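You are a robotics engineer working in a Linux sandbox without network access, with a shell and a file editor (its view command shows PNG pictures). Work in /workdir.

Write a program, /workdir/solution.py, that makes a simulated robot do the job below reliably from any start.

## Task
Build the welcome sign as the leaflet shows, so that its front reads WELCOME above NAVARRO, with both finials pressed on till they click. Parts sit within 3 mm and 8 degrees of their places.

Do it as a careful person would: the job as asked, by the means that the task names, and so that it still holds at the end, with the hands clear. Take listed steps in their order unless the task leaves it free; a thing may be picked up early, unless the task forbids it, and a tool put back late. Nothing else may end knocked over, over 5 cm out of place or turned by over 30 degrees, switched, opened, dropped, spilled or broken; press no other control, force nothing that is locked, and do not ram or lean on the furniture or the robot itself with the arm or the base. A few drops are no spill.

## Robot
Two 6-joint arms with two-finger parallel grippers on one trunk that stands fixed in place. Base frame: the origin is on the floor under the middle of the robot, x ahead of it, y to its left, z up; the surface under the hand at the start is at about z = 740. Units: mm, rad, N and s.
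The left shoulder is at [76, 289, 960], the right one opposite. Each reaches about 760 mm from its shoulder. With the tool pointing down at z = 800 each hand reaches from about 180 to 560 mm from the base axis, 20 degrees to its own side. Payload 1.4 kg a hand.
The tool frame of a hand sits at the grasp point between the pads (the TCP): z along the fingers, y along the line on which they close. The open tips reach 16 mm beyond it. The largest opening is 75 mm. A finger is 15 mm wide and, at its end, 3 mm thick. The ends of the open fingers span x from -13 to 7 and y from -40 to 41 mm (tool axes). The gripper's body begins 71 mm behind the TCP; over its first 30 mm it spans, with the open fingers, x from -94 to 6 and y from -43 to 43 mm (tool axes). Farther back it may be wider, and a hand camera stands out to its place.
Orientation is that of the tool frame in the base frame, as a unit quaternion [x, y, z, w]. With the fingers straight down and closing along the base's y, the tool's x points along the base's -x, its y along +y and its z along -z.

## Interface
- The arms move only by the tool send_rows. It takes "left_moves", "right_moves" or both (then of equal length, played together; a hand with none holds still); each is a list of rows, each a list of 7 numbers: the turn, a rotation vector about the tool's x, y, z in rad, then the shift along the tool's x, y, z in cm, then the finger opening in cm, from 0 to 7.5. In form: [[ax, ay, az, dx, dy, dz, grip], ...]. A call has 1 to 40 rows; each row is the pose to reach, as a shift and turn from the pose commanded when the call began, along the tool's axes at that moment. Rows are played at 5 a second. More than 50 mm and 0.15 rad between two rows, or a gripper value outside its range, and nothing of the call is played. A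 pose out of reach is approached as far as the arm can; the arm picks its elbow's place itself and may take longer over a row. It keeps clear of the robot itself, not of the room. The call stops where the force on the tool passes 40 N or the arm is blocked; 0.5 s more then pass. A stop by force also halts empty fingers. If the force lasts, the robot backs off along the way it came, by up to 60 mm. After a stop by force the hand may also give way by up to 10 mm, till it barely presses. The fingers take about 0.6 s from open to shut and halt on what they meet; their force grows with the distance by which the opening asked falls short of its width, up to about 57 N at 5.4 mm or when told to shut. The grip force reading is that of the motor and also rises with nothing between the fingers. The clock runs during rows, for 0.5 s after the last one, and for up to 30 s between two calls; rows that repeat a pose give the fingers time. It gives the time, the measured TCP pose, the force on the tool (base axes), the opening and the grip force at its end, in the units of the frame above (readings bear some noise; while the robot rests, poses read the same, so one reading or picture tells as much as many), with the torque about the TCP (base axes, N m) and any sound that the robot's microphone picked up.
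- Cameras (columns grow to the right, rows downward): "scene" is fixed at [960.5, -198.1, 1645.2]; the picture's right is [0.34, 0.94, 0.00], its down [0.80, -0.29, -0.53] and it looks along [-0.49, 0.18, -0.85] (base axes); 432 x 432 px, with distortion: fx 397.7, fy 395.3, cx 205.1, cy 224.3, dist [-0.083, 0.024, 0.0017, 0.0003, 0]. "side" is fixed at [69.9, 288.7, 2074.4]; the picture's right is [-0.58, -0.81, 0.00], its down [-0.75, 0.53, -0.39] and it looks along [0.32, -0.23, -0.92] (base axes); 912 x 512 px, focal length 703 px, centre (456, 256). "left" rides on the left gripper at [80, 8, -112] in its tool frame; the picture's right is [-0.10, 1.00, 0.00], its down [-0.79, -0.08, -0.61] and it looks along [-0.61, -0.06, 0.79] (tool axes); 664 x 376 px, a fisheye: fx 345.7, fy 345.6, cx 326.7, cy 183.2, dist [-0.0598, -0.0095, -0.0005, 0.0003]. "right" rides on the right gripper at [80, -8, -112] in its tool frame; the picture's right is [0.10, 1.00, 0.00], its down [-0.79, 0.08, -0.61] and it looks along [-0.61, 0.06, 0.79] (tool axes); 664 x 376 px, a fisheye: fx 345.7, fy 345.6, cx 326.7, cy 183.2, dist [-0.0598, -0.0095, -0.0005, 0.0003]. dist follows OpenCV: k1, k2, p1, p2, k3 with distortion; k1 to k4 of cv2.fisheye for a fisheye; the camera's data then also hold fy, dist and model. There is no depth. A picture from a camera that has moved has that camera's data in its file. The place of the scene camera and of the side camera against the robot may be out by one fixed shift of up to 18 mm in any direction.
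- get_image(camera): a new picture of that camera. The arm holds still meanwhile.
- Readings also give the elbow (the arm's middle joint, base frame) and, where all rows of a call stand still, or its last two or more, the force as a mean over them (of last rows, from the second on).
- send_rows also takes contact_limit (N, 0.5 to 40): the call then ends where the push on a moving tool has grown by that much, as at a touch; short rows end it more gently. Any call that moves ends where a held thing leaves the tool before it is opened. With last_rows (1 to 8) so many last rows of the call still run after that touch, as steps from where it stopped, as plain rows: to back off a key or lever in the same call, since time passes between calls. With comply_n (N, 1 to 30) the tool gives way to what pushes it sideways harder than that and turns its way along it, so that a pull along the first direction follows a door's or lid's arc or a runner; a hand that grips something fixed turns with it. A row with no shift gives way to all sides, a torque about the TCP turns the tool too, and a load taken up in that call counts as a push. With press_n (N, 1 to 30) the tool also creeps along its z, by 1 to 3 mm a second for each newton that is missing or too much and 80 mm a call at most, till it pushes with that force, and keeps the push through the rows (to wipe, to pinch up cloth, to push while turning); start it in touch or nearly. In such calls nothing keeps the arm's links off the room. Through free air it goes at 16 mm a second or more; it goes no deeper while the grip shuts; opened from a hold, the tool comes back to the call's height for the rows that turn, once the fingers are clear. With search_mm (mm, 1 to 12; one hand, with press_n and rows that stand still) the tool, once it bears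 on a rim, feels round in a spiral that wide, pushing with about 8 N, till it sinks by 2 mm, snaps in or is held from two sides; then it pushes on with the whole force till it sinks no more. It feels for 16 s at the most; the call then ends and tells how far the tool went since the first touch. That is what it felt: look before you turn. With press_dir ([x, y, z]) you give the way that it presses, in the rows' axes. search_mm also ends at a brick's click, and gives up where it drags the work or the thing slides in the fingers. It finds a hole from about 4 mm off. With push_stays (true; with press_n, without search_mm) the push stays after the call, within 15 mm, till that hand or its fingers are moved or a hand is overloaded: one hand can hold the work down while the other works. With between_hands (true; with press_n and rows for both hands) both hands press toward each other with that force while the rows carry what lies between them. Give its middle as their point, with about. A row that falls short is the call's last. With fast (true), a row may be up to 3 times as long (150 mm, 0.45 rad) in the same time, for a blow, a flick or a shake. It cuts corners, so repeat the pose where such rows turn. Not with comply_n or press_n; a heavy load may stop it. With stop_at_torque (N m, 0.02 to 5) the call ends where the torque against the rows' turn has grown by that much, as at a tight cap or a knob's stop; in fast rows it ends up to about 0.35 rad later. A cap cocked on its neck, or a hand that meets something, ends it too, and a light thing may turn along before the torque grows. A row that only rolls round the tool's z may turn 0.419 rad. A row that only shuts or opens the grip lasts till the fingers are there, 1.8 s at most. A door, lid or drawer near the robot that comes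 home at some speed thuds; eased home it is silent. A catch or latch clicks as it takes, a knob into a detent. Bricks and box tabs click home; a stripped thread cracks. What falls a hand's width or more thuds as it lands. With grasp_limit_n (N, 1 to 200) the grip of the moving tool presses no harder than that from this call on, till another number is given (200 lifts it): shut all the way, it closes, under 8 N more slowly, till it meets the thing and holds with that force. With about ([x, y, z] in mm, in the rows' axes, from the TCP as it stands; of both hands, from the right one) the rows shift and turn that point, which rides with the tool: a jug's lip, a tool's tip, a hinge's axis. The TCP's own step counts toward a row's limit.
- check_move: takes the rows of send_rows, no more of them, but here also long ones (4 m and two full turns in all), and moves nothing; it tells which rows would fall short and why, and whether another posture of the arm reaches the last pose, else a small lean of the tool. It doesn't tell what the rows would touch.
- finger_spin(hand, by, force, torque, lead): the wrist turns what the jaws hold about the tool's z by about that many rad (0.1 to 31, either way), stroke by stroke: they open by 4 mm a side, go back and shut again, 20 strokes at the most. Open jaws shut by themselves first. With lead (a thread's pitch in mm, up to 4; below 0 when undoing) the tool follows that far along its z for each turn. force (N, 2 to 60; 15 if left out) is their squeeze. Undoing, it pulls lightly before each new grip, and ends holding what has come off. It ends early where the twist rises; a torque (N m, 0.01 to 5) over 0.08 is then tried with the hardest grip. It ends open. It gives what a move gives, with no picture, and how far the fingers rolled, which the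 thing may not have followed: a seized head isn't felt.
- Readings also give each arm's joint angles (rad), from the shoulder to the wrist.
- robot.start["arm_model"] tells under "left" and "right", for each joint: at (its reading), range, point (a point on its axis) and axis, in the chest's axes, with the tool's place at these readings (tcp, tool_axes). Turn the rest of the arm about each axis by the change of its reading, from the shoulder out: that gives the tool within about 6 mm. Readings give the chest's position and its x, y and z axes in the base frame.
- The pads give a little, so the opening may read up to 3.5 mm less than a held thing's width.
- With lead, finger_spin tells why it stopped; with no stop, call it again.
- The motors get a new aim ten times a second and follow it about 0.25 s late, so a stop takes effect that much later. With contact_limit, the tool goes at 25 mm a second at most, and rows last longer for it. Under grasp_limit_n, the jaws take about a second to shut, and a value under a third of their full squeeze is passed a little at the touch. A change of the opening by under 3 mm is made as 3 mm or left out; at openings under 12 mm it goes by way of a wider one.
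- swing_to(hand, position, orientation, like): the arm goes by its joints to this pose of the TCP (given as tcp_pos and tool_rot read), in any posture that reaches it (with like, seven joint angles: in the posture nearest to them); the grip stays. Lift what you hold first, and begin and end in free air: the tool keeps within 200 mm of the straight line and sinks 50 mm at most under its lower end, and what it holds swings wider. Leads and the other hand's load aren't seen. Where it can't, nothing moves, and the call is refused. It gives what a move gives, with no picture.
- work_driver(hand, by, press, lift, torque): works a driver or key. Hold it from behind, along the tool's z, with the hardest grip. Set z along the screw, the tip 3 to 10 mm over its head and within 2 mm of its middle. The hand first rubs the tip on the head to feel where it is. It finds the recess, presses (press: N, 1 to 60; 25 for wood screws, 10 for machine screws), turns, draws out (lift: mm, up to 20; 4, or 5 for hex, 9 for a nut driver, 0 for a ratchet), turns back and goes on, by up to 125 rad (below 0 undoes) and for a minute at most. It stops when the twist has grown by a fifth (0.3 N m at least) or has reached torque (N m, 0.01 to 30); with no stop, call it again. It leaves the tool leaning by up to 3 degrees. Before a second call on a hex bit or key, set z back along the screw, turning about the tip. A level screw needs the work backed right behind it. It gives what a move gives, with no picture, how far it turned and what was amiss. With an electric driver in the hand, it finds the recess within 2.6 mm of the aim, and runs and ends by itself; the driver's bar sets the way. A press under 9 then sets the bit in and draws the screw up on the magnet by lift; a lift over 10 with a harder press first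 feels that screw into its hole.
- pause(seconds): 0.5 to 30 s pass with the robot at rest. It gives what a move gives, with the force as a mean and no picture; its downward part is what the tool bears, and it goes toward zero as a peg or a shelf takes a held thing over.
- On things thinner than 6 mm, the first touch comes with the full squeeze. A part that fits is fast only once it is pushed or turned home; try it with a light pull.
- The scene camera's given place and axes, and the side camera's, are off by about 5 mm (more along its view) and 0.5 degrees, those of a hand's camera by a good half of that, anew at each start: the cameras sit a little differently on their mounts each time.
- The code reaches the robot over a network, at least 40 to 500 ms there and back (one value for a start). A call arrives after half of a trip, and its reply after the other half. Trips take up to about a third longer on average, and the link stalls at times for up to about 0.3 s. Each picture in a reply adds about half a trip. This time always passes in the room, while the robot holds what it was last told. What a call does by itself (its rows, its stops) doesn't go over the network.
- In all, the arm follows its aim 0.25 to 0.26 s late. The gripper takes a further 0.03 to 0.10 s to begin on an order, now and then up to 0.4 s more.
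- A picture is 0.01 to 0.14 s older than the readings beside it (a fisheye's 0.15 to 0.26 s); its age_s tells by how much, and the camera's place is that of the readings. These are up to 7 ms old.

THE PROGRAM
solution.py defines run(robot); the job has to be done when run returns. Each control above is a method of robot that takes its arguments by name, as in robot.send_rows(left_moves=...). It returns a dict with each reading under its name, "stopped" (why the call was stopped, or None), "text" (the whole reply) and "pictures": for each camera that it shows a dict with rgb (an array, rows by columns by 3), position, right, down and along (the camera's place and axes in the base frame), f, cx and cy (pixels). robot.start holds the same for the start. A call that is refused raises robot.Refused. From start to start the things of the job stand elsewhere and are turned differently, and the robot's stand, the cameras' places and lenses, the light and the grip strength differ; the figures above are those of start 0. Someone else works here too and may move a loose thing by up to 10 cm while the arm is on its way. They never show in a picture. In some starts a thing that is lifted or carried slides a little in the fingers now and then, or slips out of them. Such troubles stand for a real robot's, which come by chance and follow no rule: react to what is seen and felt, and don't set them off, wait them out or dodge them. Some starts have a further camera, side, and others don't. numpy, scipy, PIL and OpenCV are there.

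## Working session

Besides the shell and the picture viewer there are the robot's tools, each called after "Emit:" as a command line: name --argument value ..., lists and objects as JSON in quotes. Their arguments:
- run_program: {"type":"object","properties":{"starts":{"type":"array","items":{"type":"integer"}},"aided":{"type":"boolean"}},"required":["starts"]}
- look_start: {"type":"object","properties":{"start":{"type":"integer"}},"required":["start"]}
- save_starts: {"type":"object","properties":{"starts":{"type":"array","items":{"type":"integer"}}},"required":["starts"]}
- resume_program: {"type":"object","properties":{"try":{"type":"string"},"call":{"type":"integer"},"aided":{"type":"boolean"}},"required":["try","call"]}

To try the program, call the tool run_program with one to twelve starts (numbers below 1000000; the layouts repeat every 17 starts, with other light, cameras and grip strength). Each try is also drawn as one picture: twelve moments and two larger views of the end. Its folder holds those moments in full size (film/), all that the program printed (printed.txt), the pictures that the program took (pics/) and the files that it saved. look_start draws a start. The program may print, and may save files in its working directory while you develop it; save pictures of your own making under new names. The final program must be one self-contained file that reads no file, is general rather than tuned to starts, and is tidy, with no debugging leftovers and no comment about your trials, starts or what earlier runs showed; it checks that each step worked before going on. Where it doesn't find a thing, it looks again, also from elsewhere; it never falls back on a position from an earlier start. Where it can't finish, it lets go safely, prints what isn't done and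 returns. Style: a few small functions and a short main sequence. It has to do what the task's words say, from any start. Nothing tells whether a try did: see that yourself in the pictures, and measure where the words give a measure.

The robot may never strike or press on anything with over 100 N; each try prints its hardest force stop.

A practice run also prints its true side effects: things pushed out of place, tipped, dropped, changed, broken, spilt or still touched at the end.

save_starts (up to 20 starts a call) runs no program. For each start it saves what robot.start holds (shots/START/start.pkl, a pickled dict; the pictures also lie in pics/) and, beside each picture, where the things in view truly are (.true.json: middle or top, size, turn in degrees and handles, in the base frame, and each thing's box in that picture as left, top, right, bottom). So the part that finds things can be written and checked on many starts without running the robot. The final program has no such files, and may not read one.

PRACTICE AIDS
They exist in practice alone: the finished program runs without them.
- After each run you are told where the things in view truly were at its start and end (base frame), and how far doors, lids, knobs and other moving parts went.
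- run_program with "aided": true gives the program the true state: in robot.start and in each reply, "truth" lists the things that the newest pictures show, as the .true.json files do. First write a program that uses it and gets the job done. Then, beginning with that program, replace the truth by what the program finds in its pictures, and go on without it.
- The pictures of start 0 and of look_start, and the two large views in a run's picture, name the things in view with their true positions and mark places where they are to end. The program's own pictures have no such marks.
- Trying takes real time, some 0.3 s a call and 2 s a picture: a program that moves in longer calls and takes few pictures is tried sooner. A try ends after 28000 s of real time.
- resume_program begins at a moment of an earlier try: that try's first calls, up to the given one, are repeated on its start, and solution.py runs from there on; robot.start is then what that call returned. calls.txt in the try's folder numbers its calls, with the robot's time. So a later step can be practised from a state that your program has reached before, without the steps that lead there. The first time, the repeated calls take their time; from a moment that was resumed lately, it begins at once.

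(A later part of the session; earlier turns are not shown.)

```bash
cd /workdir; cat src/10_*.py src/20_*.py src/30_*.py
```

```text
"""Builds the welcome sign: WELCOME on the rail above NAVARRO on the base.

The arms first calibrate themselves on the sign's base. Every part is then found by fitting
its edges in the hand cameras, before it is taken, while it is held and after it is let go.
Lengths are in mm, poses are 4 x 4 matrices in the robot's base frame.
"""
import functools
import itertools

import cv2
import numpy as np
from scipy.optimize import least_squares, linear_sum_assignment
from scipy.spatial.transform import Rotation

cv2.setNumThreads(1)

TABLE = 740.0
DICE = np.random.default_rng(0)


class Trouble(Exception):
    """A step did not work out, and is worth another try."""


class Stuck(Exception):
    """The job cannot be taken further."""


def log(*words):
    pass


# ---------------------------------------------------------------- poses

def pose(R=np.eye(3), p=(0, 0, 0)):
    M = np.eye(4)
    M[:3, :3], M[:3, 3] = R, p
    return M


def shift(x=0.0, y=0.0, z=0.0):
    return pose(p=(x, y, z))


def turn(x=0.0, y=0.0, z=0.0):
    """A turn given as a rotation vector in degrees."""
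    return pose(cv2.Rodrigues(np.radians([x, y, z]))[0])


def nudge(step):
    """The pose for a shift (mm) and a rotation vector (degrees)."""
    return shift(*step[:3]) @ turn(*step[3:6])


def step_of(M):
    return np.r_[M[:3, 3], Rotation.from_matrix(M[:3, :3]).as_rotvec(degrees=True)]


def inv(M):
    return np.linalg.inv(M)


def apply(M, points):
    return np.asarray(points, float) @ M[:3, :3].T + M[:3, 3]


def unit(v):
    return v / np.maximum(np.linalg.norm(v, axis=-1, keepdims=True), 1e-9)


def heading(M):
    """The direction of a pose's x axis on the table, in degrees."""
    return np.degrees(np.arctan2(M[1, 0], M[0, 0]))


def tilt(M):
    return np.degrees(np.arccos(np.clip(M[2, 2], -1, 1)))


def level(M, z):
    """The pose set upright at a height."""
    return shift(*M[:2, 3], z) @ turn(z=heading(M))


def blend(A, B, t):
    """The pose a share t of the straight way from A to B."""
    spin = step_of(inv(A) @ B)[3:] * t
    return pose((A @ turn(*spin))[:3, :3], A[:3, 3] + (B[:3, 3] - A[:3, 3]) * t)


def aim(position, yaw=0.0, lean=0.0):
    """A tool pose that points down and leans outward, toward the direction yaw."""
    return shift(*position) @ turn(z=yaw) @ turn(y=180 - lean)


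def ramp(x, low, high):
    return np.clip((x - low) / (high - low), 0, 1)


# ---------------------------------------------------------------- kinematics

UPPER_ARM, FOREARM, FOREARM_BEND = 264.0, np.hypot(245, 60), np.degrees(np.arctan2(60, 245))
WRIST, REACH, CRANK = 74.0, 166.2, 44.0
JOINT_LOW = np.array([-110, -85, FOREARM_BEND + 14, -86, -85, -115])
JOINT_HIGH = np.array([110, 115, 170, 86, 85, 115])


def forward(side, q):
    """The tool pose for joint angles in degrees; side is 1 for the left arm, -1 for the right."""
    return (shift(60, 300 * side, 960) @ turn(z=q[0]) @ shift(20) @ turn(y=q[1]) @ shift(z=UPPER_ARM)
            @ turn(y=q[2] - 90) @ shift(245, 0, 60) @ turn(y=q[3]) @ shift(WRIST) @ turn(z=q[4])
            @ turn(x=q[5]) @ shift(REACH, 0, -CRANK) @ turn(y=90))


def inverse(side, M):
    """Joint angles for tool poses (one or many); a pose too far away gives a stretched arm."""
    x, y, z, p = (M[..., :3, i] for i in range(4))
    wx, wy, wz = np.moveaxis(p - REACH * z - CRANK * x - [60, 300 * side, 960], -1, 0)
    swing = np.arctan2(wy, wx)
    out = np.stack([np.cos(swing), np.sin(swing), 0 * swing], -1)
    across = np.cross([0, 0, 1], out)
    yaw = np.arcsin(np.clip((z * across).sum(-1), -1, 1))
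    pitch = np.arctan2(-z[..., 2], (z * out).sum(-1))
    up = out * np.sin(pitch)[..., None] + np.cos(pitch)[..., None] * [0, 0, 1]
    roll = np.arctan2((y * up).sum(-1), -(x * up).sum(-1))
    r, h = np.hypot(wx, wy) - 20 - WRIST * np.cos(pitch), wz + WRIST * np.sin(pitch)
    bend = np.arccos(np.clip((r * r + h * h - UPPER_ARM ** 2 - FOREARM ** 2) / (2 * UPPER_ARM * FOREARM), -1, 1))
    lift = np.arctan2(r, h) - np.arctan2(FOREARM * np.sin(bend), UPPER_ARM + FOREARM * np.cos(bend))
    elbow = bend + np.radians(FOREARM_BEND)
    return np.degrees(np.stack([swing, lift, elbow, pitch - lift - elbow + np.pi / 2, yaw, roll], -1))


# ---------------------------------------------------------------- the parts

OUTLINE, CREASE, HOLE = range(3)
COLOURS = WHITE, WOOD, PALE, BRASS, GREEN, BLACK = range(6)
PITCH, SLOT, SLOT_DEPTH, POST_X, ROW_Y = 38.0, (32.8, 16.8), 12.0, 150.0, 34.0
TENON, SHOULDER, POST_TOP, PIN, PIN_END = 15.0, 81.0, 116.0, 4.9, 13.0
BALL, BALL_Z, COLLAR, COLLAR_Z = 12.0, 25.5, 10.5, 14.0
FINGER = ((16, -2, 3), (0, -15, 5.7), (-11, -22, 7.6), (-45, -45, 23), (-72, -70, 36))  # z, back edge's x, thickness


def edge_rows(points, along, inward, kind, colour):
    """Edge samples as rows: point, direction, way into the face beside it, kind, colour of that face."""
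    rows = np.empty((len(points), 11))
    rows[:, :3], rows[:, 3:6], rows[:, 6:9], rows[:, 9], rows[:, 10] = points, along, inward, kind, colour
    return rows


def line(a, b, inward, kind, colour, gap=3.0):
    a, b = np.array(a, float), np.array(b, float)
    length = np.linalg.norm(b - a)
    share = np.linspace(1.5 / length, 1 - 1.5 / length, int(np.clip(length / gap, 3, 45)))
    return edge_rows(a + share[:, None] * (b - a), (b - a) / length, inward, kind, colour)


def circle(count):
    angle = np.arange(count) * 2 * np.pi / count
    return np.c_[np.cos(angle), np.sin(angle), 0 * angle], np.c_[-np.sin(angle), np.cos(angle), 0 * angle]


class Box:
    def __init__(self, size, centre, colour):
        self.half, self.centre, self.colour = np.array(size) / 2, np.array(centre, float), colour

    def edges(self, eye):
        rows = []
        for (i, j), si, sj in itertools.product(((0, 1), (0, 2), (1, 2)), (-1, 1), (-1, 1)):
            one, other, along = np.eye(3)[i] * si, np.eye(3)[j] * sj, np.eye(3)[3 - i - j] * self.half
            middle = self.centre + (one + other) * self.half
            facing = unit(eye - middle) @ np.c_[one, other]
            if facing.max() > 0 and not 0 < facing.min() < 0.08:
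                inward = -other if facing[0] > facing[1] else -one
                rows.append(line(middle - along, middle + along, inward, int(facing.min() > 0), self.colour))
        return np.vstack(rows)


class Rod:
    """A cylinder along z."""

    def __init__(self, radius, low, high, colour, x=0.0, y=0.0):
        self.radius, self.colour = radius, colour
        self.half = np.array([0.85 * radius, 0.85 * radius, (high - low) / 2])
        self.centre = np.array([x, y, (low + high) / 2])

    def edges(self, eye):
        eye, up = eye - self.centre, self.half * [0, 0, 1]
        out, along = circle(20)
        near = (unit(eye - out * self.radius) * out).sum(1)
        rows = []
        for end in (-up, up):
            cap_seen = (eye - end) @ end > 0
            keep = (near < -0.2) if cap_seen else (near > 0.2)
            inward = -out[keep] if cap_seen else -unit(end)
            rows.append(edge_rows(self.centre + end + out[keep] * self.radius, along[keep], inward, OUTLINE, self.colour))
        spread = np.arccos(min(self.radius / max(np.hypot(*eye[:2]), 1e-6), 1))
        for angle in np.arctan2(eye[1], eye[0]) + np.array([-spread, spread]):
            rim = np.array([np.cos(angle), np.sin(angle), 0]) * self.radius
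            rows.append(line(self.centre + rim - up, self.centre + rim + up, -unit(rim), OUTLINE, self.colour, 2))
        return np.vstack(rows)


class Ball:
    def __init__(self, radius, z, colour):
        self.radius, self.colour = radius, colour
        self.half, self.centre = np.full(3, 0.72 * radius), np.array([0, 0, z])

    def edges(self, eye):
        way = unit(eye - self.centre)
        first = unit(np.cross(way, [0.3, 0.5, 0.8]))
        out, along = (v @ np.array([first, np.cross(way, first), way]) for v in circle(48))
        return edge_rows(self.centre + out * self.radius, along, -out, OUTLINE, self.colour)[out[:, 2] > -0.33]


def square_hole(x, y, size):
    corners = np.array([(-1, -1, 0), (1, -1, 0), (1, 1, 0), (-1, 1, 0)]) * [*size, 0] / 2 + [x, y, 0]
    return np.vstack([line(a, b, unit((a + b) / 2 - [x, y, 0]), HOLE, WOOD)
                      for a, b in zip(corners, np.roll(corners, -1, 0))])


def round_hole(x, radius):
    out, along = circle(16)
    return edge_rows(out * radius + [x, 0, 0], along, out, HOLE, WOOD)


def skin(centre, half, gap):
    """Points on the surface of a box."""
    grid = np.array(list(itertools.product(*(np.linspace(-1, 1, int(2 * h / gap) + 2) for h in half))))
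    return centre + grid[np.abs(grid).max(1) == 1] * half


class Shape:
    """A part's solids and the holes in its top. x runs along the rows, y to the sign's back, z up."""

    def __init__(self, name, solids, holes=(), symmetry=1):
        self.name, self.solids, self.holes = name, solids, list(holes)
        self.points = np.vstack([skin(solid.centre, solid.half, 14) for solid in solids])
        self.turns = np.array([turn(z=360 * i / symmetry) for i in range(symmetry)])

    def edges(self, eye):
        return np.vstack([solid.edges(eye) for solid in self.solids] + (self.holes if eye[2] > 0 else []))


class Fingers:
    """The outer edges and the ends of the wide open fingers, in the tool frame."""
    solids = []

    def edges(self, eye):
        rows = []
        for s in (-1, 1):
            end, knee, root = np.array([(6.5, 40.5, 15), (6.7, 45, -11.3), (7.1, 50.8, -26)]) * [1, s, 1]
            rows += [line(end, knee, [0, -s, 0], OUTLINE, BLACK, 1.5), line(knee, root, [0, -s, 0], OUTLINE, BLACK, 1.5),
                     edge_rows(np.tile([6.5, 38.3 * s, 16], (4, 1)), [0, 1, 0], [0, 0, -1], OUTLINE, BLACK)]
        return np.vstack(rows)


def post_solids(x=0.0, y=0.0, z=0.0):
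    return [Box((23.7, 23.7, SHOULDER - TENON), (x, y, z + (SHOULDER + TENON) / 2), WOOD),
            Box((15.6, 15.6, TENON), (x, y, z + TENON / 2), WOOD), Rod(PIN, z + SHOULDER, z + POST_TOP, PALE, x, y)]


BASE = Shape("base", [Box((344, 116, 26), (0, 0, -13), WOOD)],
             [square_hole(PITCH * i, -ROW_Y, SLOT) for i in range(-3, 4)]
             + [square_hole(x, ROW_Y, (16.4, 16.4)) for x in (-POST_X, POST_X)])
RAIL = Shape("rail", [Box((344, 32, 22), (0, 0, -11), WOOD)],
             [square_hole(PITCH * i, 0, SLOT) for i in range(-3, 4)] + [round_hole(x, 5.5) for x in (-POST_X, POST_X)], 2)
BLOCK = Shape("letter", [Box((31.8, 15.8, 45.8), (0, 0, 23), WHITE)])
POST = Shape("post", post_solids(), symmetry=4)
FINIAL = Shape("finial", [Ball(BALL, BALL_Z, BRASS), Rod(COLLAR, 0, COLLAR_Z, BRASS)], symmetry=24)
HOLDER = Shape("holder", [Box((140, 70, 24), (0, 0, 12), PALE)])
BASE_WITH_POSTS = Shape("base", BASE.solids + post_solids(-POST_X, ROW_Y, -TENON) + post_solids(POST_X, ROW_Y, -TENON))
RAIL_WITH_PINS = Shape("rail", RAIL.solids + [Rod(PIN, 0, PIN_END, PALE, x) for x in (-POST_X, POST_X)], RAIL.holes[:7])


class Part:
    """A part and where it is: on its own, or against the part or the arm that holds it."""

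    def __init__(self, shape, where, scores=None):
        self.shape, self.scores, self.letter = shape, scores, ""
        self.put(where)

    def put(self, where, host=None):
        self.host, self.local = host, inv(host.pose) @ where if host else where

    @property
    def pose(self):
        return self.host.pose @ self.local if self.host else self.local

    @property
    def middle(self):
        return apply(self.pose, middle_of(self.shape))

    def __str__(self):
        return f"{self.shape.name} {self.letter}".strip()


def middle_of(shape):
    return shape.solids[0].centre if shape.solids else np.zeros(3)


def blocked(points, eye, parts):
    """Which of the points are hidden from the eye by these parts."""
    hidden = np.zeros(len(points), bool)
    for part in parts:
        into = inv(part.pose)
        start, way = apply(into, eye), (points - eye) @ into[:3, :3].T + 1e-9
        for solid in part.shape.solids:
            ends = (solid.centre - start + np.array([[[-1]], [[1]]]) * (solid.half - 0.3)) / way
            enter, leave = ends.min(0).max(1), ends.max(0).min(1)
            hidden |= (enter < leave) & (enter < 1) & (leave > 0)
    return hidden


def distances(points, part):
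    """How far each of the points lies outside a part."""
    local = apply(inv(part.pose), points)
    beyond = np.array([np.abs(local - solid.centre) - solid.half for solid in part.shape.solids])
    return (np.linalg.norm(np.maximum(beyond, 0), axis=-1) + np.minimum(beyond.max(-1), 0)).min(0)


def resting(shape, facing=np.eye(4)):
    """The pose of a part that rests on the origin, turned that way."""
    points = apply(facing, shape.points)
    return shift(*-(points.min(0) + points.max(0))[:2] / 2, -points[:, 2].min()) @ facing
# ---------------------------------------------------------------- pictures

def hand_hulls(opening):
    """Convex pieces, as points in the tool frame, that cover the gripper as its own camera sees it."""
    hulls = [list(itertools.product((-94, 9), np.linspace(-62, 62, 9), (-70, -105)))]
    for s in (-1, 1):
        rings = [[(x, s * (opening / 2 + y), z) for x in (back, 7) for y in (0, thick)] for z, back, thick in FINGER]
        hulls += [a + b for a, b in zip(rings, rings[1:])]
    return [np.array(hull, float) for hull in hulls]


def table_colour(rgb):
    """The colour of the green table in a camera's picture."""
    smooth = cv2.GaussianBlur(rgb.astype(np.float32), (0, 0), 2) + 1
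    red, green = smooth[..., 0], smooth[..., 1]
    lit = green > 50
    greenest = np.percentile((red / green)[lit], 15)
    return np.median(smooth[lit & (red / green < greenest + 0.06)], axis=0)


class View:
    """A hand camera's picture, with the camera's pose and maps of the colours in it."""

    def __init__(self, picture, camera, table, mount, opening):
        self.focal = np.array([picture["f"], picture["fy"]])
        self.middle, self.bend = np.array([picture["cx"], picture["cy"]]), np.array(picture["dist"])
        self.camera, self.tool = camera, camera @ inv(mount)
        self.rgb, self.balance = np.ascontiguousarray(picture["rgb"], np.uint8), np.float32([0.81, 1, 0.835] / table)
        red, green, blue = cv2.split(cv2.GaussianBlur(self.rgb * self.balance, (0, 0), 0.8) + 0.06)
        warm, cold = np.log(red / green), np.log(blue / green)
        neutral = ramp(warm, -0.13, -0.07) * ramp(warm, 0.16, 0.10) * ramp(cold, -0.3, -0.2)
        brass = ramp(cold, -0.42, -0.55) * ramp(warm, 0.5, 0.4) * ramp(warm, -0.1, 0.0)
        colours = (neutral, ramp(warm, 0.15, 0.27), ramp(warm, 0.0, 0.08) * ramp(cold, -0.1, -0.2),
                   brass, ramp(warm, -0.07, -0.13) * (1 - brass), ramp(green, 0.75, 0.55))
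        self.colours = [np.uint8(255 * colour) for colour in colours]
        self.lens = self.lens_mask()
        self.clear = self.lens.copy()
        for hull in hand_hulls(opening):
            corners = cv2.convexHull(np.int32(self.project(apply(self.tool, hull)).round()))
            cv2.fillConvexPoly(self.clear, corners, 0)
        self.clear = cv2.erode(self.clear, np.ones((3, 3)))

    def lens_mask(self):
        """Where the fisheye's circle holds a picture."""
        inside = np.zeros(self.rgb.shape[:2], np.uint8)
        cv2.circle(inside, tuple(int(c) for c in self.middle), int(0.93 * self.focal[0]), 255, -1)
        inside[:4], inside[-4:], inside[:, :4], inside[:, -4:] = 0, 0, 0, 0
        return inside

    @property
    def eye(self):
        return self.camera[:3, 3]

    def project(self, points):
        x, y, z = np.moveaxis((points - self.eye) @ self.camera[:3, :3], -1, 0)
        radius = np.hypot(x, y) + 1e-9
        angle = np.minimum(np.arctan2(radius, z), 1.45)
        scale = angle * np.polyval([*self.bend[::-1], 1], angle * angle) / radius
        return np.stack([x * scale, y * scale], -1) * self.focal + self.middle

    def light(self, pixels):
        """The picture at these pixels, balanced so that the table has the same colour in every camera."""
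        return sample(self.rgb, pixels, cv2.INTER_CUBIC) * 255 * self.balance

    def shows(self, points):
        """Which of the points lie in the picture and clear of the gripper."""
        return sample(self.clear, self.project(np.reshape(points, (1, -1, 3))))[0] > 0.99

    def pixels_at(self, height):
        """Where the places of the table's map, raised by a height, lie in the picture."""
        coarse = self.project(plane(shift(z=TABLE + height), MAP_X[::2] + CELL / 2, MAP_Y[::2] + CELL / 2))
        return cv2.resize(np.float32(coarse), (len(MAP_X), len(MAP_Y)))


def sample(image, pixels, smooth=cv2.INTER_LINEAR):
    """The image's values, from 0 to 1, at pixels given as an array of shape (n, m, 2)."""
    return cv2.remap(image, np.float32(pixels), None, smooth) / np.float32(255)


def plane(M, xs, ys):
    """The grid of points xs by ys in a pose's x-y plane."""
    return apply(M, np.stack([*np.meshgrid(xs, ys), np.zeros((len(ys), len(xs)))], -1))


# ---------------------------------------------------------------- fitting a shape's edges

STEP = 0.5
RESTING = (6, 6, 0.8, 0.4, 0.4, 6)


class Scan:
    """How strongly a view shows an edge along the normal of each visible edge sample of a shape."""

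    def __init__(self, view, shape, where, others, reach):
        rows = shape.edges(apply(inv(where), view.eye))
        points = apply(where, rows[:, :3])
        pixels = view.project(points)
        clear = view.lens if isinstance(shape, Fingers) else view.clear
        seen = (sample(clear, pixels[None])[0] > 0.99) & ~blocked(points, view.eye, [Part(shape, where), *others])
        rows, self.points, self.pixels = rows[seen], points[seen], pixels[seen]
        self.count = len(rows)
        if not self.count:
            return
        along, inward = (view.project(self.points + 0.1 * rows[:, i:i + 3] @ where[:3, :3].T) - self.pixels for i in (3, 6))
        along = unit(along)
        self.normals = along[:, ::-1] * [1, -1]
        self.normals *= np.where((self.normals * inward).sum(1) > 0, -1, 1)[:, None]
        self.offsets = np.arange(-reach - 3, reach + 3.01, STEP)
        across = self.pixels[:, None] + self.offsets[:, None] * self.normals[:, None]
        profile = sum(view.light(across + k * along[:, None]) for k in (-1, 0, 1)) / 3
        inside = np.zeros(across.shape[:2], np.float32)
        for colour in np.unique(rows[:, 10]).astype(int):
            inside[rows[:, 10] == colour] = sample(view.colours[colour], across[rows[:, 10] == colour])
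        drop = profile[:, 4:-8] - profile[:, 8:-4]
        self.slope = np.where(rows[:, 9:10] == HOLE, np.maximum(drop[..., 0], 0), np.linalg.norm(drop, axis=-1))
        fitting = np.maximum(inside[:, :-12], inside[:, 2:-10])
        fitting = np.where(rows[:, 9:10] == CREASE, np.minimum(fitting, inside[:, 10:-2]), fitting)
        level = np.minimum(profile[:, 4:-8].max(-1), profile[:, 8:-4].max(-1))
        self.strength = fitting * self.slope / (self.slope + 0.04 + 0.08 * level)
        self.offsets = self.offsets[6:-6]
        arms = self.points - apply(where, middle_of(shape))
        moves = [np.eye(3)[i] for i in range(3)] + [np.radians(np.cross(np.eye(3)[i], arms)) for i in range(3)]
        self.gain = np.stack([((view.project(self.points + 0.1 * m) - self.pixels) * self.normals).sum(1) * 10
                              for m in moves], 1)

    def peaks(self):
        """Each sample's best edge: its offset in pixels and its strength."""
        before, at, after = self.slope[:, :-2], self.slope[:, 1:-1], self.slope[:, 2:]
        worth = self.strength[:, 1:-1] * ((at >= before) & (at > after))
        best = (worth * np.exp(-0.7 * (self.offsets[1:-1] / self.offsets[-1]) ** 2)).argmax(1)
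        i = np.arange(self.count)
        a, b, c = before[i, best], at[i, best], after[i, best]
        finer = np.clip(0.5 * (a - c) / np.minimum(a - 2 * b + c, -1e-9), -1, 1)
        return self.offsets[best + 1] + finer * STEP, worth[i, best]


def moved(where, shape, step):
    """The pose after a step along and about the base frame's axes through the shape's middle."""
    middle = apply(where, middle_of(shape))
    return shift(*middle) @ nudge(step) @ shift(*-middle) @ where


class Fit:
    """The pose at which a shape's edges lie best on those in the views.

    doubt holds the standard deviations of the guess, along and about the given axes. share tells
    how many of the visible edge samples were met, and count how many there are.
    """

    def __init__(self, views, shape, guess, doubt, others=(), axes=np.eye(3), search=True):
        self.shape, self.others, self.pose = shape, others, guess
        self.views = views
        self.spread = np.kron(np.eye(2), axes) * np.array(doubt, float)
        self.state, self.share, self.count = np.zeros(6), 0.0, 0
        if search:
            self.search(guess)
        for _ in range(5):
            if self.refine(guess, 3.5) < 0.5:
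                break
        self.refine(guess, 2.0)

    def scans(self, reach):
        return [s for s in (Scan(v, self.shape, self.pose, self.others, reach) for v in self.views) if s.count]

    def search(self, guess):
        """Tries many poses within the doubt, ever closer around the best ones."""
        dice = np.random.default_rng(0)
        for width, reach in ((1.0, 24), (0.4, 10)):
            scans = self.scans(reach)
            if not scans:
                return
            gain = np.vstack([s.gain for s in scans]) @ self.spread
            strength = np.vstack([s.strength for s in scans])
            tries = dice.normal(size=(700, 6)) * width
            for blur in (3, 2, 1.5, 1):
                soft = np.pad(cv2.GaussianBlur(np.float32(strength), (13, 1), blur), ((0, 0), (1, 1)))
                column = np.clip(np.rint((tries @ gain.T + reach) / STEP).astype(int) + 1, 0, soft.shape[1] - 1)
                worth = soft[np.arange(len(soft)), column].mean(1) - 0.004 * ((self.state + tries) ** 2).sum(1)
                best = tries[np.argsort(-worth)[:14]]
                tries = np.vstack([best, np.repeat(best, 28, 0) + dice.normal(size=(392, 6)) * 0.1 * width * blur])
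            self.state = self.state + best[0]
            self.pose = moved(guess, self.shape, self.spread @ self.state)

    def refine(self, guess, reach):
        """Moves the edges onto the nearest ones seen; returns how many pixels they went."""
        scans = self.scans(reach)
        self.count = sum(s.count for s in scans)
        if not scans:
            return 0
        gain = np.vstack([s.gain for s in scans]) @ self.spread
        offset, strength = np.hstack([s.peaks() for s in scans])
        change = np.zeros(6)
        for width in np.geomspace(reach / 2, reach / 4, 5):
            weight = ramp(strength, 0.15, 0.6) / (1 + ((offset - gain @ change) / width) ** 2) ** 2
            self.weights = gain.T @ (gain * weight[:, None]) + np.eye(6)
            change = np.linalg.solve(self.weights, gain.T @ (weight * offset) - self.state)
        self.state = self.state + change
        self.pose = moved(guess, self.shape, self.spread @ self.state)
        self.met = (strength > 0.3) & (np.abs(offset - gain @ change) < 0.8)
        self.share = self.met.mean()
        return np.abs(gain @ change).max()

    def good(self, share=0.55, count=25):
        return self.share >= share and self.count >= count
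```

```bash
cd /workdir; cat src/33_*.py src/35_*.py src/40_*.py src/45_*.py
```

```text
# ---------------------------------------------------------------- reading a block's letter

GLYPHS = {  # width and height in mm, and strokes as x-y digit pairs on a grid from 0 to 8
    "A": (19, 22, "004880 2262"), "C": (19, 21, "827150301103051738587786"), "E": (16, 21, "80000888 0474"),
    "L": (15, 21, "080080"), "M": (18, 18, "0008418880"), "N": (16, 22, "00088088"),
    "O": (18, 19, "50718385775838170503113050"), "R": (17, 22, "00086887856303 4380"),
    "V": (19, 22, "084088"), "W": (20, 16, "0820476088")}
FACES = ((shift(0, -8, 29) @ turn(x=90), 1.0), (shift(0, 0, 46), 0.43))
FLIPS = (np.eye(4), turn(z=180), shift(z=46) @ turn(x=180), shift(z=46) @ turn(y=180))


def glyph(letter, size):
    """The letter as a dark-on-white picture of 27 by 29 pixels of a millimetre."""
    width, height, strokes = GLYPHS[letter]
    picture = np.full((29 * 4, 27 * 4), 255, np.uint8)
    for stroke in strokes.split():
        points = (np.array(list(stroke), float).reshape(-1, 2) / 8 - 0.5) * [width, -height] * size
        cv2.polylines(picture, [np.int32(points * 4 + [54, 58])], False, 0, 14, cv2.LINE_AA)
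    return cv2.GaussianBlur(np.float32(cv2.resize(picture, (27, 29), interpolation=cv2.INTER_AREA)), (0, 0), 1.0)


TEMPLATES = {letter: [glyph(letter, size) for size in (0.92, 1.0, 1.08)] for letter in GLYPHS}


def letter_scores(view, where, others=()):
    """How well each letter matches the front and top of a block at this pose; above 0 speaks for it."""
    scores = np.zeros(len(GLYPHS))
    for face, scale in FACES:
        grid = plane(where @ face, np.arange(-15, 16) * scale, np.arange(16, -17, -1) * scale)
        pixels = view.project(grid)
        detail = np.linalg.det([pixels[16, 17] - pixels[16, 16], pixels[17, 16] - pixels[16, 16]])
        inner = grid[5:-5:2, 5:-5:2].reshape(-1, 3)
        seen = (view.shows(inner) & ~blocked(inner, view.eye, others)).mean()
        if detail > 0.1 and seen > 0.9:
            picture = view.light(pixels).mean(-1)
            picture = np.minimum(picture / (cv2.blur(cv2.dilate(picture, np.ones((7, 7))), (7, 7)) + 0.02), 0.92)
            match = [max(cv2.matchTemplate(picture, t, cv2.TM_CCOEFF_NORMED).max() for t in sizes) for sizes in TEMPLATES.values()]
            scores += (np.array(match) * ramp(picture[5:-5, 5:-5].std(), 0.02, 0.05) - 0.5) * min(detail, 1)
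    return scores
# ---------------------------------------------------------------- finding parts on the table

CELL = 2.0
MAP_X, MAP_Y = np.arange(132, 900, CELL), np.arange(-680, 680, CELL)


def column_map(views, colour, heights):
    """For each place on the table, how many of the views show this colour at all the heights above it."""
    total, seen = np.zeros((2, len(MAP_Y), len(MAP_X)), np.float32)
    for view in views:
        pixels = [view.pixels_at(height) for height in heights]
        clear = np.min([sample(view.clear, p) for p in pixels], axis=0)
        near = ramp(np.hypot(*np.meshgrid(MAP_X - view.eye[0], MAP_Y - view.eye[1])), 650, 350)
        total += clear * near * np.min([sample(view.colours[colour], p) for p in pixels], axis=0)
        seen += clear * near
    return np.float32((total + 0.003) / (seen + 0.01))


def footprints(chart, size, yaws, least):
    """Poses on the table where the chart shows a rectangle of this size, the clearest first."""
    radius = int(np.hypot(*size) / 2 / CELL) + 4
    x, y = np.meshgrid(*[np.arange(-radius, radius + 1) * CELL] * 2)
    scores = []
    for yaw in np.radians(yaws):
        beyond = np.maximum(np.abs(x * np.cos(yaw) + y * np.sin(yaw)) - size[0] / 2,
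                            np.abs(y * np.cos(yaw) - x * np.sin(yaw)) - size[1] / 2)
        inside, ring = ramp(beyond, 0.5, -1.5), (beyond > 1) & (beyond < 6)
        scores.append(cv2.filter2D(chart, -1, np.float32(inside / inside.sum() - 0.8 * ring / ring.sum())))
    best, which = np.max(scores, axis=0), np.argmax(scores, axis=0)
    rows, columns = np.nonzero((best > least) & (best == cv2.dilate(best, np.ones((7, 7)))))
    order = np.argsort(-best[rows, columns])
    return [shift(MAP_X[c], MAP_Y[r], TABLE) @ turn(z=yaws[which[r, c]]) for r, c in zip(rows[order], columns[order])]


def find_base(view, doubt, others=()):
    """The fit of the sign's base wherever the view shows it, or None."""
    spots = footprints(column_map([view], WOOD, [26]), (344, 116), np.arange(-140, -39, 3), 0.25)
    fits = [Fit([view], BASE, spot @ shift(z=26), doubt, others) for spot in spots[:4]]
    return max((f for f in fits if f.good(0.5, 120)), key=lambda f: f.share * f.count, default=None)


def best_views(views, shape, where):
    """The views that show most of a part at this pose, the best first."""
    points = apply(where, shape.points)
    shown = {view: view.shows(points).mean() for view in views}
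    return sorted((view for view in views if shown[view] > 0.65),
                  key=lambda view: np.linalg.norm(view.eye - points.mean(0)) / shown[view] ** 4)


def read_block(fits):
    """The block that these fits show, turned so that its letter reads right, with each letter's score."""
    first = fits[0].pose
    turns = [min(FLIPS, key=lambda flip: np.linalg.norm(step_of(inv(first) @ fit.pose @ flip))) for fit in fits]
    scores = np.array([sum(letter_scores(fit.views[0], fit.pose @ t @ flip, fit.others) for fit, t in zip(fits, turns))
                       for flip in FLIPS])
    best = scores.max(1).argmax()
    return Part(BLOCK, first @ FLIPS[best], scores[best])


def part_at(views, shape, guesses, others):
    """The part that the views show near one of the guesses, or None. A fallen one has to show clearly."""
    fallen = tilt(guesses[0]) > 45
    doubt = (5, 5, 0.5, 0.4, 0.4, 3 if shape in (RAIL, HOLDER) else 10)
    least = {POST: 0.62, FINIAL: 0.5}.get(shape, 0.75 if fallen else 0.58)
    fits = [Fit([view], shape, guess, doubt, others) for guess in guesses for view in best_views(views, shape, guess)[:3]]
    fits = sorted((fit for fit in fits if fit.good(least)), key=lambda fit: -fit.share)
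    if len(fits) > fallen:
        part = read_block(fits) if shape is BLOCK else Part(shape, fits[0].pose)
        return part if shape is not BLOCK or part.scores.max() > (-0.05 if fallen else 0.15) else None


FORWARD, BACKWARD, SIDEWAYS = turn(x=90), turn(x=-90), turn(y=90)
LOOKS = (  # how parts stand or lie on the table: the colour and heights to look for, its outline, and its turns
    (RAIL, WOOD, [21], (344, 32), [np.eye(4)]), (HOLDER, PALE, [23], (140, 70), [np.eye(4)]),
    (BLOCK, WHITE, [10, 25, 40], (34, 20), [np.eye(4)]), (FINIAL, BRASS, [8, 29], (22, 22), [np.eye(4)]),
    (POST, WOOD, [28, 54, 80], (26, 26), [turn(z=yaw) for yaw in (0, 30, 60)]),
    (BLOCK, WHITE, [4, 14], (32, 46), [FORWARD]), (BLOCK, WHITE, [6, 28], (46, 18), [SIDEWAYS]),
    (FINIAL, BRASS, [8, 16], (22, 36), [FORWARD, BACKWARD]), (POST, WOOD, [6, 20], (24, 82), [FORWARD, BACKWARD]))
STOCK = {RAIL: 1, HOLDER: 1, BLOCK: 14, POST: 2, FINIAL: 2}


def lacking(parts, shape):
    return sum(part.shape is shape for part in parts) < STOCK[shape]


def guesses_for(views, parts, area, shape, colour, heights, size, facings):
    """Groups of poses at which the views may show a part of this shape."""
    for holder in (part for part in parts if part.shape is HOLDER and shape is POST):
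        yield from ([holder.pose @ shift(x, 0, 24 - TENON)] for x in (-35, 35))
    chart = column_map(views, colour, heights) * area
    for plank in (part for part in parts if part.shape in (BASE, RAIL) and colour == WOOD):
        chart[distances(plane(shift(z=plank.middle[2]), MAP_X, MAP_Y), plank) < 3] = 0
    for spot in footprints(chart, size, np.arange(-180, 0, 3 if shape is RAIL else 10), 0.25)[:2 * STOCK[shape] + 4]:
        yield [spot @ resting(shape, facing) for facing in facings]


def find_parts(views, parts, area):
    """Adds to the list of parts the lacking ones that the views show within an area of the table."""
    def vacant(part):
        foot = [*part.middle[:2], part.pose[2, 3] + 22 if part.shape is POST else part.middle[2]]
        return all(distances(np.array([part.middle, foot]), other).min() > 3 for other in parts)

    for shape, *look in LOOKS:
        for guesses in guesses_for(views, parts, area, shape, *look) if lacking(parts, shape) else ():
            if lacking(parts, shape) and vacant(Part(shape, guesses[0])):
                part = part_at(views, shape, guesses, list(parts))
                if part and vacant(part):
                    parts.append(part)
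                    log("found", part, part.pose)


def gone(view, part, others):
    """Whether the view shows that a part is not where it is thought to be."""
    body = part.shape.solids[0]
    points = apply(part.pose, skin(body.centre, body.half * 0.6, 8))
    seen = view.shows(points) & ~blocked(points, view.eye, others)
    if seen.mean() < 0.7 or np.linalg.norm(part.middle - view.eye) > 330:
        return False
    return sample(view.colours[body.colour], view.project(points[None, seen])).mean() < 0.3
# ---------------------------------------------------------------- the arms

OPEN = 75.0
STIFFNESS = np.array([80, 80, 80, 10, 10, 10])  # N m for each rad by which a joint is commanded past where it stands
STICTION = np.array([0.4, 0.55, -0.55, 1, 1, 1])  # degrees of shaking that free the joints of their friction
ERROR_DOUBT = np.array([0.7, 1, 1.5, 2.5, 2, 2] + [0.4, 0.4] + [10, 6, 4] + [1, 1, 1, 0.4, 0.4, 0.4])
NO_FORCE = np.zeros(3)


def camera_of(picture):
    axes = np.array([picture["right"], picture["down"], picture["along"]]).T
    return pose(Rotation.from_matrix(axes).as_matrix(), picture["position"])


def eased(count):
    share = np.arange(1, count + 1) / count
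    return share * share * (3 - 2 * share)


def row_count(start, goal, pace):
    step = step_of(inv(start) @ goal)
    return int(1.5 * max(np.linalg.norm(step[:3]) / pace, np.linalg.norm(step[3:]) / min(pace / 2, 7))) + 1


class Arm:
    """One arm with its camera. All its poses are true ones, corrected by the calibration."""

    def __init__(self, robot, name, side):
        self.robot, self.name, self.side = robot, name, side
        self.error, self.droop = np.zeros(len(ERROR_DOUBT)), np.zeros(6)
        self.note(robot.start)
        picture = robot.start["pictures"][name]
        self.given_mount = self.mount = inv(self.read) @ camera_of(picture)
        self.table = table_colour(picture["rgb"])
        self.command, self.goal, self.grip, self.held = self.read, self.pose, OPEN, None
        self.rest = aim((280, 420 * side, 955), 0, 5)

    def note(self, reply):
        self.reply = reply
        self.read = pose(Rotation.from_quat(reply[self.name + "_tool_rot"]).as_matrix(), reply[self.name + "_tcp_pos"])
        self.pose = self.corrected(self.read, self.error)
        self.opening = reply[self.name + "_gripper_width"]

    @staticmethod
    def joint_error(q, error):
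        """Offsets of the joints and their sag under the arm's weight."""
        return error[:6] + [0, error[6] * np.sin(np.radians(q[1])), 0, error[7] * np.sin(np.radians(q[1:4].sum())), 0, 0]

    def corrected(self, read, error):
        q = inverse(self.side, read)
        true = forward(self.side, q + self.joint_error(q, error)) @ inv(forward(self.side, q)) @ read
        return shift(*error[8:11]) @ true @ nudge(error[11:])

    def true_joints(self, goals):
        return inverse(self.side, shift(*-self.error[8:11]) @ goals @ inv(nudge(self.error[11:])))

    def joints(self, goal):
        """The joints' readings with the tool at the goal, or as near as they allow."""
        q = self.true_joints(goal)
        return np.clip(q - self.joint_error(q, self.error), JOINT_LOW - 1.5, JOINT_HIGH + 1.5)

    def tool_at(self, q):
        return self.corrected(forward(self.side, q), self.error)

    def leeway(self, goals):
        """Degrees that the nearest joint has left to its limit; below 0 a goal is out of reach."""
        q = self.true_joints(goals) - self.error[:6]
        camera_from_trunk = (goals @ self.mount)[..., 0, 3] - 150
        return np.minimum(np.minimum(q - JOINT_LOW, JOINT_HIGH - q).min(-1), camera_from_trunk / 3)

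    def give(self, q, force, lever=NO_FORCE):
        """Degrees by which the soft joints give when the tool pushes with a force (N) at a lever from the TCP."""
        here = forward(self.side, q)
        moves = [forward(self.side, q + np.degrees(1e-4) * joint) @ inv(here) for joint in np.eye(6)]
        point = here[:3, 3] + lever
        return np.degrees([(apply(move, point) - point) @ force / 0.1 for move in moves] / STIFFNESS)

    def look(self):
        picture = self.robot.get_image(camera=self.name)["pictures"][self.name]
        read = camera_of(picture) @ inv(self.given_mount)
        view = View(picture, self.corrected(read, self.error) @ self.mount, self.table, self.mount, self.opening)
        view.read, self.read, self.pose = read, read, view.tool
        return view

    def anchor(self):
        """Commands the arm outright, in free air, since rows count from the last commanded pose."""
        self.note(self.robot.swing_to(hand=self.name, position=self.command[:3, 3].tolist(),
                                      orientation=Rotation.from_matrix(self.command[:3, :3]).as_quat().tolist()))

    def play(self, angles):
        """Plays joint angles, one set a row."""
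        commands = in_small_steps(self.command, [forward(self.side, q + self.droop) for q in angles])
        for first in range(0, len(commands), 40):
            steps = [step_of(inv(self.command) @ command) for command in commands[first:first + 40]]
            rows = [[*np.radians(s[3:]).tolist(), *(s[:3] / 10).tolist(), float(self.grip) / 10] for s in steps]
            self.note(self.robot.send_rows(**{self.name + "_moves": rows}))
            self.command = commands[first:first + 40][-1]
            if self.reply["stopped"] or "out of reach" in self.reply["text"]:
                self.command = self.read
            if self.reply["stopped"]:
                self.goal = self.pose
                raise Trouble(self.reply["stopped"])

    def move(self, goal, pace=40.0):
        """Moves the tool along a straight line, by about pace mm a row at most."""
        angles = [self.joints(blend(self.goal, goal, share)) for share in eased(row_count(self.goal, goal, pace))]
        self.goal = goal
        self.play(angles + angles[-1:])

    def feel(self, *steps, lever=NO_FORCE, shake=0.7, calm=10):
        """Goes through steps of (goal, force, rows), shaking the joints so that friction bends neither way nor force."""
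        angles, start, strain = [], self.goal, 0
        for goal, force, count in steps:
            give = self.give(self.joints(goal), force, lever)
            angles += [self.joints(blend(start, goal, t)) + strain + (give - strain) * t for t in np.arange(1, count + 1) / count]
            start, strain = goal, give
        sizes = np.r_[np.full(len(angles), shake), np.linspace(shake, 0, calm + 1)]
        angles, self.goal = angles + angles[-1:] * (calm + 1), start
        self.play([q + STICTION * size * (-1) ** (i // 2) for i, (q, size) in enumerate(zip(angles, sizes))])

    def settle(self, goal):
        """Brings the tool to a goal in free air as exactly as can be, and learns how far the arm droops there."""
        for _ in range(3):
            self.feel((goal, NO_FORCE, row_count(self.goal, goal, 12)))
            log("   settled", goal[:3, 3] - self.pose[:3, 3], self.droop)
            self.droop = np.clip(self.droop + 0.75 * (self.joints(goal) - inverse(self.side, self.read)), -2.5, 2.5)
            if np.linalg.norm(goal[:3, 3] - self.pose[:3, 3]) < 2.5:
                return

        self.grip = opening
        self.play([self.joints(self.goal)] * 4)


def in_small_steps(start, commands):
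    """The commands with rows put in wherever a step would be too long for one."""
    rows = []
    for command in commands:
        step = step_of(inv(start) @ command)
        count = int(max(np.linalg.norm(step[:3]) / 48, np.linalg.norm(step[3:]) / 8)) + 1
        rows += [blend(start, command, (i + 1) / count) for i in range(count)]
        start = command
    return rows
# ---------------------------------------------------------------- calibration

UNCALIBRATED = (10, 9, 9, 2.2, 2.2, 2.5)
HIGH = 935.0


def looking_at(arm, point, yaw, lean, distance):
    """The tool pose from which the camera sees the point clear of the fingers."""
    tool = aim((0, 0, 0), yaw, lean)
    return shift(*(point - apply(tool @ arm.mount, np.array([0, -0.25, 0.97]) * distance))) @ tool


def first_sight_of_base(arm):
    for x, y, yaw, lean in ((440, 120, -10, 22), (330, 80, -10, 8), (400, 160, -25, 12), (330, 0, 0, 15)):
        arm.move(aim((x, y * arm.side, HIGH + 25), yaw * arm.side, lean))
        view = arm.look()
        fit = find_base(view, UNCALIBRATED)
        if fit:
            return view, fit.pose
    raise Trouble("the sign's base was not found")


def varied_outlooks(arm, view, base, count):
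    """Tool poses that show the whole base, in postures as unlike as can be, in a handy order."""
    outline = apply(base, BASE.edges(np.array([0, 0, 200]))[::4, :3])
    goals = []
    for yaw, lean, along, across, far in np.random.default_rng(0).uniform((-75, -5, -80, -50, 200), (35, 45, 80, 50, 390), (900, 5)):
        goal = looking_at(arm, apply(base, [along, across, 0]), yaw * arm.side, lean, far)
        if goal[2, 3] > HIGH - 20 and goal[1, 3] * arm.side > -60 and goal[0, 3] < base[0, 3] + 40 and arm.leeway(goal) > 4:
            if view.shows(apply(view.tool @ inv(goal), outline)).mean() > 0.88:
                goals.append(goal)
    angles = inverse(arm.side, np.array([view.tool] + goals))
    apart = np.linalg.norm(angles[:, None] - angles, axis=-1)
    chosen, tour = [0], [0]
    for _ in goals[:count]:
        chosen.append(apart[chosen].min(0).argmax())
    while len(tour) < len(chosen):
        tour.append(min(set(chosen) - set(tour), key=lambda i: apart[tour[-1], i]))
    return [goals[i - 1] for i in tour[1:]]


def calibration_views(arm):
    """Views of the base from many sides, each with the base's pose in it."""
    view, base = first_sight_of_base(arm)
    sights = []
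    for goal in varied_outlooks(arm, view, base, 10):
        arm.move(goal)
        view = arm.look()
        fit = Fit([view], BASE, base, UNCALIBRATED)
        fit = fit if fit.good(0.78, 200) else find_base(view, UNCALIBRATED)
        if fit and fit.good(0.7, 200):
            sights.append((view, base := fit.pose))
    arm.move(arm.rest)
    return sights


def calibrate_mount(arm, views):
    """Finds where the camera sits against the fingers."""
    fits = [(view, Fit([view], Fingers(), view.tool, (4, 4, 4, 0, 0, 0))) for view in views]
    shifts = [(inv(view.tool) @ fit.pose)[:3, 3] for view, fit in fits if fit.good(0.6)]
    if shifts:
        arm.mount = shift(*-np.median(shifts, axis=0)) @ arm.mount


def calibrate(arms):
    """Finds the errors of both arms' joints and returns the pose of the base."""
    for arm in arms:
        arm.anchor()
        arm.move(arm.rest)
    for _ in range(3):
        sights = [calibration_views(arm) for arm in arms]
        if min(map(len, sights)) < 5:
            continue
        for arm, seen in zip(arms, sights):
            calibrate_mount(arm, [view for view, _ in seen])
        first = sights[0][0][1]
        doubt = np.r_[ERROR_DOUBT, ERROR_DOUBT]

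        def base_at(x):
            return shift(x[-3], x[-2], TABLE + 26) @ turn(z=x[-1])

        def misfits(x):
            return np.array([step_of(inv(base_at(x) @ inv(base) @ view.camera @ inv(arm.mount)) @ arm.corrected(view.read, error))
                             for arm, seen, error in zip(arms, sights, np.split(x[:-3], 2)) for view, base in seen])

        x = np.r_[0 * doubt, first[:2, 3], heading(first)]
        for loss in ("linear", "soft_l1"):
            x = least_squares(lambda x: np.r_[(misfits(x) / [1, 1, 1, 0.2, 0.2, 0.2]).ravel(), x[:-3] / doubt],
                              x, loss=loss, f_scale=1.5, diff_step=None, x_scale=np.r_[doubt, 3, 3, 1], max_nfev=8).x
        log("calibration", len(sights[0]), len(sights[1]), np.median(np.abs(misfits(x)), 0), np.abs(misfits(x)).max(0), x[:6], x[17:23])
        if np.percentile(np.linalg.norm(misfits(x)[:, :3], axis=1), 80) < 3:
            for arm, error in zip(arms, np.split(x[:-3], 2)):
                arm.error = error
                arm.note(arm.reply)
                arm.goal = arm.corrected(arm.command, error)
            return base_at(x)
    raise Trouble("the arms could not be calibrated on the sign's base")
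```

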